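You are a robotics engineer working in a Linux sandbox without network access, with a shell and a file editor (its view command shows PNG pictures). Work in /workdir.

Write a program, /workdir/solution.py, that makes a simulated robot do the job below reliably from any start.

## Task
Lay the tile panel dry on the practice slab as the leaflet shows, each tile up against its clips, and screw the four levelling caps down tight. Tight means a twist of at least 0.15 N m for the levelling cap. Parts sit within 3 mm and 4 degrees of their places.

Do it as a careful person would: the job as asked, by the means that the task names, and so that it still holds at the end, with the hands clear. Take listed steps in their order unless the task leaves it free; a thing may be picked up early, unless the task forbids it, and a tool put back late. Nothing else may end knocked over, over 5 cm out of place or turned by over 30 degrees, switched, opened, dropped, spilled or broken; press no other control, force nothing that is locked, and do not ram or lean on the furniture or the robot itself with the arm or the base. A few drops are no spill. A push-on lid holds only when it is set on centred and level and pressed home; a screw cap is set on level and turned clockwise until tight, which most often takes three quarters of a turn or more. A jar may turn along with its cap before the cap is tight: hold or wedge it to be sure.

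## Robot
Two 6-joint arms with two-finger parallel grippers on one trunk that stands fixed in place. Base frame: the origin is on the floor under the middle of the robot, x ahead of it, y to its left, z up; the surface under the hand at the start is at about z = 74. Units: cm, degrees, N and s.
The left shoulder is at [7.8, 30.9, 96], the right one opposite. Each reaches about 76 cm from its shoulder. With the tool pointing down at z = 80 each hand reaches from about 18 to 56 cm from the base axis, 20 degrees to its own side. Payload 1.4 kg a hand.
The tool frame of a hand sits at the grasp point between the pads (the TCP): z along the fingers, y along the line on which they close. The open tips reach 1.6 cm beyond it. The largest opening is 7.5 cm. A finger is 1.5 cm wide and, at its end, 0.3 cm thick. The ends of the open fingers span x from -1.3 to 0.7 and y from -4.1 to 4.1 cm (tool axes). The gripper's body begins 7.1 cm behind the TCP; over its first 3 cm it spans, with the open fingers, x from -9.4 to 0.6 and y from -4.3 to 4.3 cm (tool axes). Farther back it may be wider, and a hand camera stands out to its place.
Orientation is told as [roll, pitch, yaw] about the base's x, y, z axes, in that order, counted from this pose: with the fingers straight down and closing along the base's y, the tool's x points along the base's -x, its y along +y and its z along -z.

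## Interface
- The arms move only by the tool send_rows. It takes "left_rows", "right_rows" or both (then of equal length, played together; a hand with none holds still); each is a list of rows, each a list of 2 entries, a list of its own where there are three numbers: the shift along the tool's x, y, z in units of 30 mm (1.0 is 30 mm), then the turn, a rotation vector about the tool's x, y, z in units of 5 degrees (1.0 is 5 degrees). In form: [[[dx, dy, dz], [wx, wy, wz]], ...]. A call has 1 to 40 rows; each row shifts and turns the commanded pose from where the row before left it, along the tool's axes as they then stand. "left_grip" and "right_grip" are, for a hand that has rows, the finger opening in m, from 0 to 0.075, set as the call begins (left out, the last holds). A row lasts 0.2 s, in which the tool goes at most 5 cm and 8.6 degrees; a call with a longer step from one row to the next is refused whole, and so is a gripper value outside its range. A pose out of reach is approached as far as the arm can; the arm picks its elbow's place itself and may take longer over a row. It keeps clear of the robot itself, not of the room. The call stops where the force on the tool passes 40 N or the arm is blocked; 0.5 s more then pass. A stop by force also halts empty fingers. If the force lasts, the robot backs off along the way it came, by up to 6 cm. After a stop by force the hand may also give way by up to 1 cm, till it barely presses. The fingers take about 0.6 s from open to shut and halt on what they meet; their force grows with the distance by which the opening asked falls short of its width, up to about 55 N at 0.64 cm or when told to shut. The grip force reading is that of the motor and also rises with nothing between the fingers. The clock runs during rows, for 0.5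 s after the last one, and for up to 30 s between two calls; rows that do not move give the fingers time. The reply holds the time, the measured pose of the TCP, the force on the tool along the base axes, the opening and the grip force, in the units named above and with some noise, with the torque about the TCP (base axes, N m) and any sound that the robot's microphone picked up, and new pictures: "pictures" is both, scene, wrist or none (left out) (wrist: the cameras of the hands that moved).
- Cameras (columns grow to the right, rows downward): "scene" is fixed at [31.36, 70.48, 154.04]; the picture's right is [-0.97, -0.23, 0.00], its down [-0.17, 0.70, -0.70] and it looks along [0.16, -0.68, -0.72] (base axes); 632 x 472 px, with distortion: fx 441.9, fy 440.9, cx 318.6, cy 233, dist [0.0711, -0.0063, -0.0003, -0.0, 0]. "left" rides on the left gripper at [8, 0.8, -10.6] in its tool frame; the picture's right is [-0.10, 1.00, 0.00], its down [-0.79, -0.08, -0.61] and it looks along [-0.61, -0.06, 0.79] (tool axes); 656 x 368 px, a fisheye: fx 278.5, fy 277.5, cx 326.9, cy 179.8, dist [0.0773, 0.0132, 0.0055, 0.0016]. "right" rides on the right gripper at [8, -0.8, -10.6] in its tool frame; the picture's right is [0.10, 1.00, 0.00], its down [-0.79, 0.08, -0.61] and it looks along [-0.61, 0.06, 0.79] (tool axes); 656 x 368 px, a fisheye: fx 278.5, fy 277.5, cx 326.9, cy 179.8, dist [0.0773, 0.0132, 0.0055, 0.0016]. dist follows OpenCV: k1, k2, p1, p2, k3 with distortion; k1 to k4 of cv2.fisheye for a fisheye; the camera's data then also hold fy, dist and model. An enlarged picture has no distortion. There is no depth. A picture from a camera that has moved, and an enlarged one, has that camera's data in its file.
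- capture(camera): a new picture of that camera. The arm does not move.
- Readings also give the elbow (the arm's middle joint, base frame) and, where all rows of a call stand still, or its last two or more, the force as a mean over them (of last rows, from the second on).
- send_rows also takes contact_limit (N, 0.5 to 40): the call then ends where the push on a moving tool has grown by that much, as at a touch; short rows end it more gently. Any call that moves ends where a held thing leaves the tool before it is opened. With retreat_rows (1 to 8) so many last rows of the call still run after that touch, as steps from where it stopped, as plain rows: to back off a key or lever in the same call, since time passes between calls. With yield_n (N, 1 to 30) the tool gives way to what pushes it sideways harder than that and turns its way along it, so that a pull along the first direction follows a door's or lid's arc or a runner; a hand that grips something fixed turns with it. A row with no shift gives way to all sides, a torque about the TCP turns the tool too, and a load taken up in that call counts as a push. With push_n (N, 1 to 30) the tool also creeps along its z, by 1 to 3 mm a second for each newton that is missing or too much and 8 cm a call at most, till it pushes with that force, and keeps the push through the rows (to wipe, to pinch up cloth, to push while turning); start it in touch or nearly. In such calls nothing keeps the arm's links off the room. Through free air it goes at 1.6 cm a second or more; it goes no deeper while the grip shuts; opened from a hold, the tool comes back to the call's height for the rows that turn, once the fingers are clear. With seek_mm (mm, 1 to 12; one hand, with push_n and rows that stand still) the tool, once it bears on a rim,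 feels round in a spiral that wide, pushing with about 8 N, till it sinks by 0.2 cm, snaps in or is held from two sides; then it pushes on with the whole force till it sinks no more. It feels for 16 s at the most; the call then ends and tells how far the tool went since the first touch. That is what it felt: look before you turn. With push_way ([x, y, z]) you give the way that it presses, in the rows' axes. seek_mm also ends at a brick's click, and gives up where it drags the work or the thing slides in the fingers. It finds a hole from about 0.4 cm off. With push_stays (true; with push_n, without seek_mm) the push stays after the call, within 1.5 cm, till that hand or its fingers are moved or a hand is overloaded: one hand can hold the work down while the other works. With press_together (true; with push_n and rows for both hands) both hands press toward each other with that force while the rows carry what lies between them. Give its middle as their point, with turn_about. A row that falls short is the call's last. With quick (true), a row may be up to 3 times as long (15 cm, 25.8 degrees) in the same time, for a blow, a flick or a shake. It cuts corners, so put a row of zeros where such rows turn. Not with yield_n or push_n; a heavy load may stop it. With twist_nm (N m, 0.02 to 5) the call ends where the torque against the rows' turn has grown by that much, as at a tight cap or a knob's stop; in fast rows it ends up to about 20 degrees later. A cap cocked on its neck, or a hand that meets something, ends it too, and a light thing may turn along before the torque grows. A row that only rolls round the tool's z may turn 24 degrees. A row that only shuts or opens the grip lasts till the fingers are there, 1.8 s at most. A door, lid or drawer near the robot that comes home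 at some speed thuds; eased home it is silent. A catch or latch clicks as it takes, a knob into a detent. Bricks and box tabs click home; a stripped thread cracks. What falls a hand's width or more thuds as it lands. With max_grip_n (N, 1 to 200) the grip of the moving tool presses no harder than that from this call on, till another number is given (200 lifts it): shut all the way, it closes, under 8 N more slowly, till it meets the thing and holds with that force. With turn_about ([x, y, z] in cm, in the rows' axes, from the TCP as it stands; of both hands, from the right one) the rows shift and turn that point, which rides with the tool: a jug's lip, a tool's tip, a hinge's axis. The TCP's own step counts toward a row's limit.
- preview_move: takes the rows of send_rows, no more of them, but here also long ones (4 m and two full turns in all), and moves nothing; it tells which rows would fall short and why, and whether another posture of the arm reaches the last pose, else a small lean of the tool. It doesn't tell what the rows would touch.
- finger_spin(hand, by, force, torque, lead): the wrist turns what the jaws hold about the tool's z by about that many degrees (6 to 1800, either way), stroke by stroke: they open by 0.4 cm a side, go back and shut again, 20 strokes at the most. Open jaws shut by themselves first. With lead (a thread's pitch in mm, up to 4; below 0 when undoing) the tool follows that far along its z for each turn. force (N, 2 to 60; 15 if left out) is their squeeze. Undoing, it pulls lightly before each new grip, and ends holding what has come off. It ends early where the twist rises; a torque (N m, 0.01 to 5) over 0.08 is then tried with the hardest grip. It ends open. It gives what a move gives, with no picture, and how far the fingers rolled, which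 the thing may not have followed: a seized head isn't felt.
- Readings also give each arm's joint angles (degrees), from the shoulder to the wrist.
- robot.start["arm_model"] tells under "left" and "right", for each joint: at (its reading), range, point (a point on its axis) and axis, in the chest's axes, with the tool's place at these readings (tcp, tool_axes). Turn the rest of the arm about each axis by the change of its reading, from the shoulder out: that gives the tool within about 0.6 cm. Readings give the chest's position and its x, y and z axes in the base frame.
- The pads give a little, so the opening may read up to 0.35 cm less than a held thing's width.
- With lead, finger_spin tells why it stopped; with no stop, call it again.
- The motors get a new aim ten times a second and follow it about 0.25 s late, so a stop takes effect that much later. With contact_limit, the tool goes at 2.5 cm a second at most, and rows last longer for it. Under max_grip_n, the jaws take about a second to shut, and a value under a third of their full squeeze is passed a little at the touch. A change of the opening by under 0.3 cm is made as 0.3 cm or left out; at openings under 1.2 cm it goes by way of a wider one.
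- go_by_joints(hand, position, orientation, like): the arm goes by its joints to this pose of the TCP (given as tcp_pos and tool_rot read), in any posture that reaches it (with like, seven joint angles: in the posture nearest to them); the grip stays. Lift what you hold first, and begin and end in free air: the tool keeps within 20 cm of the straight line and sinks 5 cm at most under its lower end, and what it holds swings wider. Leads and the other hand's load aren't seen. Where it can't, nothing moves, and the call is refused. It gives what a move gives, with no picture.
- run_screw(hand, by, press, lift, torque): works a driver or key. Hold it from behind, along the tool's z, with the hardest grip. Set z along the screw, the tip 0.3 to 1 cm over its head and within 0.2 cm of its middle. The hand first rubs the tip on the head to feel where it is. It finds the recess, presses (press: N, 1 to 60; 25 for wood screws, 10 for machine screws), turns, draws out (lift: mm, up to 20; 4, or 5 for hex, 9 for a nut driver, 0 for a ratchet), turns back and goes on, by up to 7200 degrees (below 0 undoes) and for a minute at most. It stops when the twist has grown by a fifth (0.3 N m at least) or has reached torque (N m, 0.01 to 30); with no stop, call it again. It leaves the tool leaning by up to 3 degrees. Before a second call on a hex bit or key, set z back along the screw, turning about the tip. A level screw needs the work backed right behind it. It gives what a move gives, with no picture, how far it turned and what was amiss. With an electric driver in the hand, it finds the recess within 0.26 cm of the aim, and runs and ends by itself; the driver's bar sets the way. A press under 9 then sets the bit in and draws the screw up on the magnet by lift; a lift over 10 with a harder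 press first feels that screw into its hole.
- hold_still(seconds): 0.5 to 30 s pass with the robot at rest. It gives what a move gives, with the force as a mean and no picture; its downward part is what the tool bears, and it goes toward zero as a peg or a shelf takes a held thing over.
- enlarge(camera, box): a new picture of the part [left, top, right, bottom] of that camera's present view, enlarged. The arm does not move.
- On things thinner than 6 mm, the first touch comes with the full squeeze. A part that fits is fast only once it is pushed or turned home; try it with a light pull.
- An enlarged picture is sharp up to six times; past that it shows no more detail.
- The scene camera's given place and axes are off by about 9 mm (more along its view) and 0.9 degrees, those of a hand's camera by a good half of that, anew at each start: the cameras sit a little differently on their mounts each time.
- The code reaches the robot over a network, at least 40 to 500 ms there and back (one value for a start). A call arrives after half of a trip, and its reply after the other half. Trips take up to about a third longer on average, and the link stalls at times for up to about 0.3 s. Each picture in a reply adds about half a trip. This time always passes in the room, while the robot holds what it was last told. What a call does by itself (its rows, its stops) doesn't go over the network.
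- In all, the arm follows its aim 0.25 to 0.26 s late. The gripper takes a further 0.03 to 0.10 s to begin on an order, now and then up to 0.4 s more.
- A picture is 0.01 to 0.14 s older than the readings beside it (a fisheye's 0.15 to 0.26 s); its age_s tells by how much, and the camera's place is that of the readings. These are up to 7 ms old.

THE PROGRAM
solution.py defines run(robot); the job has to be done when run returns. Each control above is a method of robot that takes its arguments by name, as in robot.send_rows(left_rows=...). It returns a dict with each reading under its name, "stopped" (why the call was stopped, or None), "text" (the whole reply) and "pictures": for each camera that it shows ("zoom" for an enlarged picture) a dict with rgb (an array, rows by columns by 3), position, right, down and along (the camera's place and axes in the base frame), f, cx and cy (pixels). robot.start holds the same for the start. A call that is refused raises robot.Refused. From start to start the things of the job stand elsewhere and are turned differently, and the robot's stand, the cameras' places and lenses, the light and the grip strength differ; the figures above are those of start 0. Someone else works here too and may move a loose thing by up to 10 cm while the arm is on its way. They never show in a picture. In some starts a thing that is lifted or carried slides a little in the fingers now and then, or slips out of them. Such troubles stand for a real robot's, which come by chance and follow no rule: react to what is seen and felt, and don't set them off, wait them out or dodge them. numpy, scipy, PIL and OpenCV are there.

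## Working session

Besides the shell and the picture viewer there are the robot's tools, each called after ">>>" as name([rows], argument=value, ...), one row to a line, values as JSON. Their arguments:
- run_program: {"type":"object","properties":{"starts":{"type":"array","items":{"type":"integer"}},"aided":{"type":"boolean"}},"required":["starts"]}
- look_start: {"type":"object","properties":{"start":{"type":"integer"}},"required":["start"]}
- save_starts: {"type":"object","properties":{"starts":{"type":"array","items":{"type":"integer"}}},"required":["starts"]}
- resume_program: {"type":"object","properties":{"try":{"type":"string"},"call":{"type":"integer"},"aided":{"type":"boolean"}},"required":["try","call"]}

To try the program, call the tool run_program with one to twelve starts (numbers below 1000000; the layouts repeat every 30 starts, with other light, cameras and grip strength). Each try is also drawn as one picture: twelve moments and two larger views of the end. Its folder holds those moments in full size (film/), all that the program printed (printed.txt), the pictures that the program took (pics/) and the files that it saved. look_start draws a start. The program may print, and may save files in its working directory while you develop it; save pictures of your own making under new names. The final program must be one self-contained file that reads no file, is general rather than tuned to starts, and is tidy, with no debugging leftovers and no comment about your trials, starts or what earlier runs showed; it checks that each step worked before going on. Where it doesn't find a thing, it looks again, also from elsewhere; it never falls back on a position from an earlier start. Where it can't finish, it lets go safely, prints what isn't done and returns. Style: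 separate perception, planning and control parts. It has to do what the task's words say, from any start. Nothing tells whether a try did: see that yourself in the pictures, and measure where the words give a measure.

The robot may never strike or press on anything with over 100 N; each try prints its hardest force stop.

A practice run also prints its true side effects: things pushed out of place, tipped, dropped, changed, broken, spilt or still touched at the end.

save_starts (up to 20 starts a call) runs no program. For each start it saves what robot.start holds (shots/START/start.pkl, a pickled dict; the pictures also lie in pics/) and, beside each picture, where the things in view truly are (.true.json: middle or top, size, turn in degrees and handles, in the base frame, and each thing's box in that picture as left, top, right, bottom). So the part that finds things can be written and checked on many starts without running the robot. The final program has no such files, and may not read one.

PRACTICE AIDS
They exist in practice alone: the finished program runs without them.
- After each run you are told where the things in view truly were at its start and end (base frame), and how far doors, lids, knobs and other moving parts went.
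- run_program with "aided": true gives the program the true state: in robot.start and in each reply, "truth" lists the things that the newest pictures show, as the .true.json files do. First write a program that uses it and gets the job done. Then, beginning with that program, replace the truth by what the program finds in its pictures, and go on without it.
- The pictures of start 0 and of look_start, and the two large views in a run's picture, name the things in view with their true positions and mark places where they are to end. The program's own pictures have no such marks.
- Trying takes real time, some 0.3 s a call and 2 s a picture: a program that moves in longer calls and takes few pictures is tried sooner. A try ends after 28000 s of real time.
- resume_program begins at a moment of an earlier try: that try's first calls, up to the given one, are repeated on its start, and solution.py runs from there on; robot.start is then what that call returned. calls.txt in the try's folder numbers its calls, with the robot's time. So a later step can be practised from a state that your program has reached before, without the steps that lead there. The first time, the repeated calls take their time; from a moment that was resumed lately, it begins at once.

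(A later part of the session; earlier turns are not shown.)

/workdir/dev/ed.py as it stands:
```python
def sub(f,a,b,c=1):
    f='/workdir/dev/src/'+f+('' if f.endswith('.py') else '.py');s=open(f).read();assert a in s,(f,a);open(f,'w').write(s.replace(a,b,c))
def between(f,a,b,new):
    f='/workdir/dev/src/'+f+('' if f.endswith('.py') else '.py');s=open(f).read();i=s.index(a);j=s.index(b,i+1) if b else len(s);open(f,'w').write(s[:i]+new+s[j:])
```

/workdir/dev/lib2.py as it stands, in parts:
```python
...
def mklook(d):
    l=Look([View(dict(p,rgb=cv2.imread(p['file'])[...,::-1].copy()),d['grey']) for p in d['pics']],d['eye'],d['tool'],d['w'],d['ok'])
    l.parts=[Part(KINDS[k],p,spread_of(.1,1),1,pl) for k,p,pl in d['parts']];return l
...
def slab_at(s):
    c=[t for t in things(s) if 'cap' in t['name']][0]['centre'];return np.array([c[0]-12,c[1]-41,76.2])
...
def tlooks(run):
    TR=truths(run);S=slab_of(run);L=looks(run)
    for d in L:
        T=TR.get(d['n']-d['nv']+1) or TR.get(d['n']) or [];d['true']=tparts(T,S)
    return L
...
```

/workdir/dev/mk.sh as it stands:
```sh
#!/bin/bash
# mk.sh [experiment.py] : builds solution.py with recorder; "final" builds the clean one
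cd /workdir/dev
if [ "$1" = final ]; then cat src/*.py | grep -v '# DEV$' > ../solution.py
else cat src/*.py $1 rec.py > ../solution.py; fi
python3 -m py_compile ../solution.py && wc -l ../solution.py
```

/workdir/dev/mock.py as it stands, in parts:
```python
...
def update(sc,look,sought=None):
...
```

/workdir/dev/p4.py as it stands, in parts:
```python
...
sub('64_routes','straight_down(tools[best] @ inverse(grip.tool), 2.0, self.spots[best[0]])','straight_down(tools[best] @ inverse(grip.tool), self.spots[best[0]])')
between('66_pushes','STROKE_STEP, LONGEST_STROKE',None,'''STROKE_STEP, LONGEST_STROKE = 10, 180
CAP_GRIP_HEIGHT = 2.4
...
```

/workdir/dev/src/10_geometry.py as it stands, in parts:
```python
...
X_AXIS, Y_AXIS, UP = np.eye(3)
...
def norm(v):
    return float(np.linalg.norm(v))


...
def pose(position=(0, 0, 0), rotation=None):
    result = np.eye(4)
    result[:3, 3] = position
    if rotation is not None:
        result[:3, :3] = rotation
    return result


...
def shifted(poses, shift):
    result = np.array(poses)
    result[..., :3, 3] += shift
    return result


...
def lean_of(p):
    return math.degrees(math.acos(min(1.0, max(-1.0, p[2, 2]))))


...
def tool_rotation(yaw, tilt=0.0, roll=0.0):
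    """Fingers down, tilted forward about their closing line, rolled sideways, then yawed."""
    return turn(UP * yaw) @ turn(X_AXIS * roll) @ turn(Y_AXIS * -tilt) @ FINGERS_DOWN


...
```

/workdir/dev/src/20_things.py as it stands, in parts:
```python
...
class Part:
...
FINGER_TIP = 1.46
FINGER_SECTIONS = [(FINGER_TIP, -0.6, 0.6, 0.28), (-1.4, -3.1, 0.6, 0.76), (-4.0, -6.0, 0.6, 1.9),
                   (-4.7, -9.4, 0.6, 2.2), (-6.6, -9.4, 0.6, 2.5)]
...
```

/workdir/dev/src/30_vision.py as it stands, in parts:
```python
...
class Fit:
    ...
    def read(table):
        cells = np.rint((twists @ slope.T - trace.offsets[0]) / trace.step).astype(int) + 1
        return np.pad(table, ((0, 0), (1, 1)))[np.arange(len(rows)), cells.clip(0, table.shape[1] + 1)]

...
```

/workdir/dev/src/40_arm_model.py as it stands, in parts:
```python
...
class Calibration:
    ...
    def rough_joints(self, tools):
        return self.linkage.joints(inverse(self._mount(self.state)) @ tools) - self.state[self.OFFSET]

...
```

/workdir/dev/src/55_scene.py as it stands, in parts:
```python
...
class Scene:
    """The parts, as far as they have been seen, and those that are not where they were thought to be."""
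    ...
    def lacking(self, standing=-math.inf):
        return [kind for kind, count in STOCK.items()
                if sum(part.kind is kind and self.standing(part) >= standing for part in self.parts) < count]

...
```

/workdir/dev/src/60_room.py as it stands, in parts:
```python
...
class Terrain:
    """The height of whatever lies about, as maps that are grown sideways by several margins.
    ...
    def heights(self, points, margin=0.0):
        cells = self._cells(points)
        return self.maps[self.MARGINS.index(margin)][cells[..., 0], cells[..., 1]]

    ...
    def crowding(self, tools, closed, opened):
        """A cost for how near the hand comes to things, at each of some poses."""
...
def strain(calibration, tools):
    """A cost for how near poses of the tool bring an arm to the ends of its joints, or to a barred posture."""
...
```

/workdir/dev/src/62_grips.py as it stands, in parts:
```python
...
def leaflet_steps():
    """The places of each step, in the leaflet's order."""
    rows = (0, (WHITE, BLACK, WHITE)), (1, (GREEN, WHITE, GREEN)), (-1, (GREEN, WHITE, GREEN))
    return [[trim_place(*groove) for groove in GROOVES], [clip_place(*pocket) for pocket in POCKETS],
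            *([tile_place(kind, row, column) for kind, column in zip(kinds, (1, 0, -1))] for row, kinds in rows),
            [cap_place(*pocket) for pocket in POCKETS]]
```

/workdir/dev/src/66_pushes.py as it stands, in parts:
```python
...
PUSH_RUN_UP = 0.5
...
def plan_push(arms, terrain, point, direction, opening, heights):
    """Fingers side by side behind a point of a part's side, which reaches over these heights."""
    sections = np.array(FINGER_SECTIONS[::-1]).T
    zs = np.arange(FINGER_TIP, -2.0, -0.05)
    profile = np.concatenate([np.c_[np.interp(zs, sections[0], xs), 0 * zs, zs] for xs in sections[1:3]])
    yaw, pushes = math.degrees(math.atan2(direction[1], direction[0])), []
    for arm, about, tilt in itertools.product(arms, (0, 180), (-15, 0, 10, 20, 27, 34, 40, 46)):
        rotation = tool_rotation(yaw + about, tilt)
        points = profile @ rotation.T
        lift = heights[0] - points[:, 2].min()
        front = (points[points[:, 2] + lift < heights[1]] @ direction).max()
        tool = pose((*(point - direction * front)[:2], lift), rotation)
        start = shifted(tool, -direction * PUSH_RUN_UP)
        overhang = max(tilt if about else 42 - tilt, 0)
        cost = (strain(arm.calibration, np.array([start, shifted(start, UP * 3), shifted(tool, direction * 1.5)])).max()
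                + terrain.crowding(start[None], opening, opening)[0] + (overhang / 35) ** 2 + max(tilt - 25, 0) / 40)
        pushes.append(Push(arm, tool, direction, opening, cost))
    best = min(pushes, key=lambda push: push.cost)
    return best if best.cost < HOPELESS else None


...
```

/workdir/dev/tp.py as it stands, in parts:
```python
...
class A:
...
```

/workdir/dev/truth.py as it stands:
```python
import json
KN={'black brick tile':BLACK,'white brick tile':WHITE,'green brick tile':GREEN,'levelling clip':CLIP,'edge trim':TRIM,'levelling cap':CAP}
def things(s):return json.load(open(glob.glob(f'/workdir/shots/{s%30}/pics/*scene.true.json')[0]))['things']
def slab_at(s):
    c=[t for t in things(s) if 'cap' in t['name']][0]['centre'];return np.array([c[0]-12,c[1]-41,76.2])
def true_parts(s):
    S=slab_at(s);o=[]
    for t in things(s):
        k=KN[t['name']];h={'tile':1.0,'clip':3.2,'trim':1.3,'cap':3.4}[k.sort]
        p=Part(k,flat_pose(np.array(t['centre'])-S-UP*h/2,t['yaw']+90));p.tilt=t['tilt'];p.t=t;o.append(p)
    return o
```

```bash
cd /workdir/dev; python3 tp.py 12 | cut -c1-170; grep -n "push " ../runs/016_start12/log.txt | cut -c1-150; tail -3 ../runs/016_start12/log.txt | cut -c1-300
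```

```text
the edge trim at y = 16                        3.6 right [  5.7 -32.8  -0.3] yaw87 t20 r-12 1.6 -> [-8.5 -7.5  0. ] yaw90 t20 r0 2.0
the edge trim at y = 16                        0.0 left [-8.5  -7.5   0.65] yaw-90 t10 r0 0.0 ->  yaw-0 t10 r-3 0.0
the edge trim at y = -16                       2.6 right [  9.5 -31.5  -0.3] yaw-93 t18 r22 2.6 ->  yaw-0 t20 r3 0.0
the clip at x = 3, y = 5                       2.1 right [ -1.1  -29.5    0.56] yaw87 t46 r0 1.2 ->  yaw1 t50 r13 0.9
the clip at x = -3, y = 5                      0.9 right [ -0.8  -23.8    0.56] yaw-3 t38 r0 0.4 ->  yaw89 t43 r-13 0.5
the clip at x = 3, y = -5                      0.5 right [ -1.4  -35.3    0.56] yaw87 t30 r0 0.4 ->  yaw0 t36 r6 0.1
the clip at x = -3, y = -5                     0.1 right [ -1.7  -41.1    0.56] yaw-3 t30 r0 0.1 ->  yaw90 t36 r-6 0.0
the black tile in the middle row at y = 0      1.8 right [-14.6 -32.5  -0.5] yaw6 t46 r0 0.9 ->  yaw90 t46 r-6 0.9
the white tile in the middle row at y = -10    0.6 left [-10.7  32.   -0.5] yaw-0 t30 r0 0.1 ->  yaw-90 t30 r6 0.5
the white tile in the middle row at y = 10     0.0 left [ 2.  24.  -0.5] yaw-2 t20 r0 0.0 ->  yaw-90 t20 r-0 0.0
the green tile in the far row at y = -10       4.5 right [-11.  -23.9  -0.5] yaw-1 t38 r0 1.0 ->  yaw90 t36 r-14 3.6
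    push None
the white tile in the far row at y = 0         2.8 left [ 2.  40.  -0.5] yaw2 t46 r0 1.2 ->  yaw-90 t46 r7 1.6
    push ('left', 'yaw-0 t40 r0', np.float64(1.8))
the green tile in the far row at y = 10        2.2 left [-10.7  40.   -0.5] yaw-0 t-0 r0 0.0 ->  yaw90 t0 r-14 2.2
    push ('left', 'yaw-0 t34 r0', np.float64(1.7))
the white tile in the near row at y = 0        0.8 right [-11.9 -39.9  -0.5] yaw-5 t30 r0 0.2 ->  yaw90 t30 r0 0.6
    push ('left', 'yaw-0 t27 r0', np.float64(0.5))
the green tile in the near row at y = 10       0.5 left [-10.7  24.   -0.5] yaw2 t-0 r0 0.0 ->  yaw90 t0 r0 0.5
    push ('left', 'yaw-0 t27 r0', np.float64(0.5))
the green tile in the near row at y = -10      0.5 left [ 2.  32.  -0.5] yaw-0 t20 r0 0.0 ->  yaw-90 t20 r0 0.5
    push ('left', 'yaw-0 t27 r0', np.float64(0.5))
the cap at x = 3, y = 5                        0.4 left [12.  29.   0.7] yaw-0 t38 r0 0.4 ->  yaw-50 t38 r0 0.0
the cap at x = 3, y = -5                       0.4 left [12.  23.   0.7] yaw-0 t38 r0 0.4 ->  yaw-50 t38 r0 0.0
the cap at x = -3, y = 5                       0.5 left [12.  35.   0.7] yaw15 t38 r0 0.5 ->  yaw-50 t38 r0 0.0
the cap at x = -3, y = -5                      0.9 left [12.  41.   0.7] yaw-0 t46 r0 0.9 ->  yaw-50 t46 r0 0.0
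12 [55.  9.] worst 4.5 push 99.0 relays 1 23s []
187:  #357 push 0.63 ('left', '[8.5 0.  1.8] yaw-0 t40 r0', np.float64(1.8))
206:  #392 push 0.69 ('right', '[ 8.5 -9.4  1.7] yaw-0 t46 r0', np.float64(2.8))
225:  #428 push 0.62 ('left', '[8.5 9.4 1.8] yaw-0 t34 r0', np.float64(1.7))
244:  #462 push 0.98 ('left', '[-10.    0.    1.9] yaw-0 t27 r0', np.float64(0.7))
252:  #485 push 0.37 ('left', '[-9.4  0.   1.9] yaw-0 t27 r0', np.float64(0.6))
271:  #518 push 0.78 ('left', '[-9.8  9.4  1.9] yaw-0 t27 r0', np.float64(0.7))
290:  #552 push 0.57 ('left', '[-9.6 -9.4  1.9] yaw-0 t27 r0', np.float64(0.7))
359:  #678 push 0.19 ('left', '[8.2 9.4 1.9] yaw-0 t27 r0', np.float64(2.2))
   #868 inspect 0 [0.99 0.62] [ 0.03  0.06  0.04  0.13 -0.63  0.04] sd [0.03 0.03 0.06 0.45 0.65 0.17] True True
Not done: the edge trim at y = 16 is not in place; the green tile in the near row at y = -10 is not in place; the cap at x = 3, y = 5 is not tight; the cap at x = 3, y = -5 is not tight; the cap at x = -3, y = 5 is not tight; the cap at x = -3, y = -5 is not tight.
END #869 t 1664 real 3232 cpu 130
```

```bash
cd /workdir/dev; cat > /tmp/p12.py <<'EOF'
exec(open('/workdir/dev/tp.py').read().split("if __name__")[0])
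S=slab_at(12);arms=[A(h,S) for h in('left','right')]
PL=[p for s in leaflet_steps()[:4] for p in s];P=[Part(p.kind,p.pose) for p in PL];T=Terrain(P)
pl=PL[-1];point=pl.pose[:3,3]+pl.outward*3.25-Y_AXIS*np.sign(pl.pose[1,3]);direction=-pl.outward
sections = np.array(FINGER_SECTIONS[::-1]).T
zs = np.arange(FINGER_TIP, -2.0, -0.05);heights=(.3,.95)
profile = np.concatenate([np.c_[np.interp(zs, sections[0], xs), 0 * zs, zs] for xs in sections[1:3]])
for arm in arms:
  for tilt in (27,34,40,46,52,58,64):
        rotation = tool_rotation(0, tilt)
        points = profile @ rotation.T
        lift = heights[0] - points[:, 2].min()
        front = (points[points[:, 2] + lift < heights[1]] @ direction).max()
        tool = pose((*(point - direction * front)[:2], lift), rotation)
        start = shifted(tool, -direction * PUSH_RUN_UP)
        tl=np.array([start, shifted(start, UP * 3), shifted(tool, direction * 1.5)])
        print(arm.hand,tilt,arm.calibration.rough_joints(tl)[0],strain(arm.calibration,tl),T.crowding(start[None],6.8,6.8))
EOF
python3 /tmp/p12.py
```

```text
left 27 [ 29.07  84.01 -44.08  58.26 102.34  26.53] [inf inf inf] [0.]
left 34 [ 30.05  84.72 -18.45  51.29 105.87  25.86] [inf inf inf] [0.]
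left 40 [ 30.89  85.69   1.73  44.86 108.89  24.91] [inf inf inf] [0.]
left 46 [ 31.72  78.14  32.28  28.6  111.87  23.57] [inf inf  0.] [0.]
left 52 [ 32.51  71.39  49.71  12.13 114.72  21.81] [0. 0. 0.] [1.]
left 58 [ 33.26  68.56  59.99  -1.33 117.41  19.61] [0. 0. 0.] [41.]
left 64 [ 33.9   67.86  66.79 -13.71 119.83  16.91] [0. 0. 0.] [41.]
right 27 [ 28.49  83.98 -40.52  58.17 102.12  25.99] [inf inf inf] [0.]
right 34 [ 29.46  84.69 -14.92  51.16 105.58  25.32] [inf inf inf] [0.]
right 40 [ 30.29  85.68   5.22  44.7  108.55  24.39] [inf inf inf] [0.]
right 46 [ 31.11  75.76  37.16  25.91 111.47  23.07] [0.65  inf 0.  ] [0.]
right 52 [ 31.89  70.05  52.51  10.48 114.27  21.34] [0. 0. 0.] [1.]
right 58 [ 32.63  67.5   62.25  -2.73 116.92  19.17] [0. 0. 0.] [41.]
right 64 [ 33.26  66.95  68.79 -14.99 119.28  16.53] [0. 0. 0.] [41.]
```

```bash
cd /workdir/dev; python3 - <<'EOF'
import sys;sys.path.insert(0,'/workdir/dev')
from ed import *
sub('66_pushes','(-15, 0, 10, 20, 27, 34, 40, 46)','(-15, 0, 10, 20, 27, 34, 40, 46, 49, 52)')
EOF
cat lib2.py; cat > t55.py <<'EOF'
exec(open('/workdir/dev/lib2.py').read())
# survey replay: parts found against truth
for s in sys.argv[2:]:
    L=tlooks(f'{sys.argv[1]}_start{s}');sc=Scene();true=[];t0=time.process_time()
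    for d in L:
        if d['n']>46:break
        if d['nv']>1 or abs(d['eye'][1,3])<15:continue
        l=mklook(d);sc.update(l);true+=d['true']
    out=[]
    for p in sc.parts:
        ts=[q for q in true if q.kind is p.kind];q=min(ts,key=lambda q:norm(q.centre-p.centre))
        e=norm(q.centre-p.centre)
        if e>.5 or p.credit<.75:out.append(f'{p.kind.name} c{p.credit:.2f} e{e:.1f} lean{lean_of(p.pose):.0f}/{q.tilt}')
    print(s,len(sc.parts),'lacking',[k.name for k in sc.lacking()],'missing',len(sc.missing),out,'%.0fs'%(time.process_time()-t0))
EOF
(python3 t55.py 016 1 3 6 8 9 11 > /tmp/a.txt 2>&1 & python3 t55.py 016 12 14 16 19 26 28 > /tmp/b.txt 2>&1; wait); cat /tmp/a.txt /tmp/b.txt
```

```text
exec(open('/workdir/dev/lib.py').read())
KINDS={k.name:k for k in STOCK}
def looks(run):
    """the looks of a run, with the notes that follow them"""
    R=records(run);o=[];pics=[]
    for e in R:
        if e[0]=='note':
            n=e[1]
            if n.get('tag')=='look':o.append(dict(n,n=e[2],pics=pics[-n['nv']:],notes=[]))
            elif o and e[2]==o[-1]['n']:o[-1]['notes'].append(n)
        elif e[0] not in('refused','start'):pics+=list(e[2]['pictures'].values())
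    return o
def mklook(d):
    l=Look([View(dict(p,rgb=cv2.imread(p['file'])[...,::-1].copy()),d['grey']) for p in d['pics']],d['eye'],d['tool'],d['w'],d['ok'])
    l.parts=[Part(KINDS[k],p,spread_of(.1,1),1,pl) for k,p,pl in d['parts']];return l
def show(run,ns,out,view=-1,cols=3,sc=.6,dots=True):
    L=looks(run);ims=[]
    for n in ns:
        d=min(L,key=lambda d:abs(d['n']-n));l=mklook(d);v=l.views[view];im=img(v)
        for t in d['notes']:
            if 'pose' in t and dots:drawres(im,KINDS[t['kind']],t['pose'],l,v,[p for p in l.parts if norm(p.pose[:3,3]-t['pose'][:3,3])>1.5])
        im=im[::-1,::-1].copy();cv2.putText(im,str(d['n']),(5,25),0,.9,(255,255,0),2);ims.append(im)
    mont(ims,cols,out,sc)
import json
KN={'black brick tile':BLACK,'white brick tile':WHITE,'green brick tile':GREEN,'levelling clip':CLIP,'edge trim':TRIM,'levelling cap':CAP}
def things(s):return json.load(open(glob.glob(f'/workdir/shots/{s%30}/pics/*scene.true.json')[0]))['things']
def slab_at(s):
    c=[t for t in things(s) if 'cap' in t['name']][0]['centre'];return np.array([c[0]-12,c[1]-41,76.2])
def true_parts(s):
    S=slab_at(s);o=[]
    for t in things(s):
        k=KN[t['name']];h={'tile':1.0,'clip':3.2,'trim':1.3,'cap':3.4}[k.sort]
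        p=Part(k,flat_pose(np.array(t['centre'])-S-UP*h/2,t['yaw']+90));p.tilt=t['tilt'];p.t=t;o.append(p)
    return o
def truths(run):
    o={}
    for e in records(run):
        if e[0] not in('note','refused') and e[2].get('truth'):o[e[2]['_n']]=[t for t in e[2]['truth'] if t['name'] in KN]
    return o
def slab_of(run):
    s=int(run.split('start')[1])%30;return np.array(SL[s]+(76.2,))
SL={1:(50,4),3:(50,4),6:(55,4),8:(50,-11),9:(50,-11),11:(45,4),12:(55,9),14:(45,-11),16:(45,-1),19:(50,-6),26:(55,-6),28:(50,4)}
H={'tile':1.0,'clip':3.2,'trim':1.3,'cap':3.4}
def tparts(T,S):
    o=[]
    for t in T:
        k=KN[t['name']];p=Part(k,flat_pose(np.array(t['centre'])-S-UP*H[k.sort]/2,t['yaw']+90),spread_of(.1,1));p.tilt=t['tilt'];o.append(p)
    return o
def tlooks(run):
    TR=truths(run);S=slab_of(run);L=looks(run)
    for d in L:
        T=TR.get(d['n']-d['nv']+1) or TR.get(d['n']) or [];d['true']=tparts(T,S)
    return L
def desc(T):
    y=T[:3,1];return f'{T[:3,3].round(1)} yaw{math.degrees(math.atan2(-y[0],y[1])):.0f} t{math.degrees(math.asin(-T[2,0])):.0f} r{math.degrees(math.asin(y[2])):.0f}'
1 19 lacking [] missing 0 ['levelling cap c0.90 e12.0 lean0/0', 'levelling cap c0.86 e18.0 lean0/0', 'levelling cap c0.53 e8.5 lean38/0'] 31s
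3 19 lacking [] missing 0 ['levelling cap c0.86 e5.9 lean0/0', 'levelling cap c0.85 e11.9 lean0/0', 'levelling cap c0.80 e18.2 lean0/0', 'white tile c0.75 e0.2 lean11/12'] 29s
6 19 lacking [] missing 0 ['levelling cap c0.88 e12.0 lean0/0', 'levelling cap c0.60 e20.3 lean99/0', 'levelling cap c0.90 e6.0 lean0/0', 'levelling clip c0.80 e1.3 lean0/0', 'edge trim c0.84 e1.6 lean82/90'] 35s
8 19 lacking [] missing 0 ['levelling cap c0.88 e12.0 lean0/0', 'levelling cap c0.63 e21.0 lean26/0', 'levelling cap c0.86 e6.0 lean0/0'] 32s
9 19 lacking [] missing 0 ['levelling cap c0.89 e12.0 lean0/0', 'levelling cap c0.70 e18.8 lean102/0', 'levelling cap c0.85 e7.0 lean0/0', 'black tile c0.84 e0.8 lean5/0'] 37s
11 19 lacking [] missing 0 ['levelling cap c0.85 e12.0 lean0/0', 'levelling cap c0.84 e18.0 lean0/0', 'levelling cap c0.84 e5.9 lean0/0', 'black tile c0.78 e1.0 lean0/0', 'levelling clip c0.52 e1.8 lean0/0', 'white tile c0.70 e0.3 lean1/0'] 34s
12 18 lacking ['levelling cap'] missing 0 ['levelling cap c0.83 e13.3 lean0/0', 'levelling cap c0.85 e5.9 lean0/0', 'white tile c0.73 e0.6 lean5/0'] 36s
14 19 lacking [] missing 0 ['levelling cap c0.79 e18.0 lean0/0', 'levelling cap c0.80 e12.6 lean0/0', 'white tile c0.77 e0.7 lean5/0', 'levelling cap c0.80 e6.0 lean0/0', 'levelling clip c0.72 e0.0 lean0/0', 'white tile c0.80 e0.8 lean5/0', 'black tile c0.77 e0.8 lean7/0'] 29s
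16 19 lacking [] missing 0 ['levelling cap c0.84 e6.0 lean0/0', 'levelling cap c0.84 e11.9 lean0/0', 'levelling cap c0.84 e18.0 lean0/0', 'black tile c0.71 e1.3 lean0/0'] 29s
19 19 lacking [] missing 0 ['levelling cap c0.87 e6.0 lean0/0', 'levelling cap c0.84 e12.0 lean0/0', 'levelling cap c0.71 e19.9 lean31/0', 'white tile c0.87 e1.1 lean1/0', 'levelling clip c0.78 e1.4 lean0/0', 'levelling clip c0.69 e1.1 lean36/34'] 29s
26 19 lacking [] missing 0 ['levelling cap c0.89 e5.9 lean0/0', 'levelling cap c0.89 e12.0 lean0/0', 'levelling cap c0.82 e18.0 lean0/0'] 37s
28 19 lacking [] missing 0 ['levelling cap c0.91 e6.0 lean0/0', 'levelling cap c0.91 e12.0 lean0/0', 'levelling cap c0.90 e18.0 lean0/0', 'white tile c0.74 e0.2 lean1/0'] 34s
```

```bash
cd /workdir/dev; ./mk.sh; cp -r src src_017
```

```text
2792 ../solution.py
```

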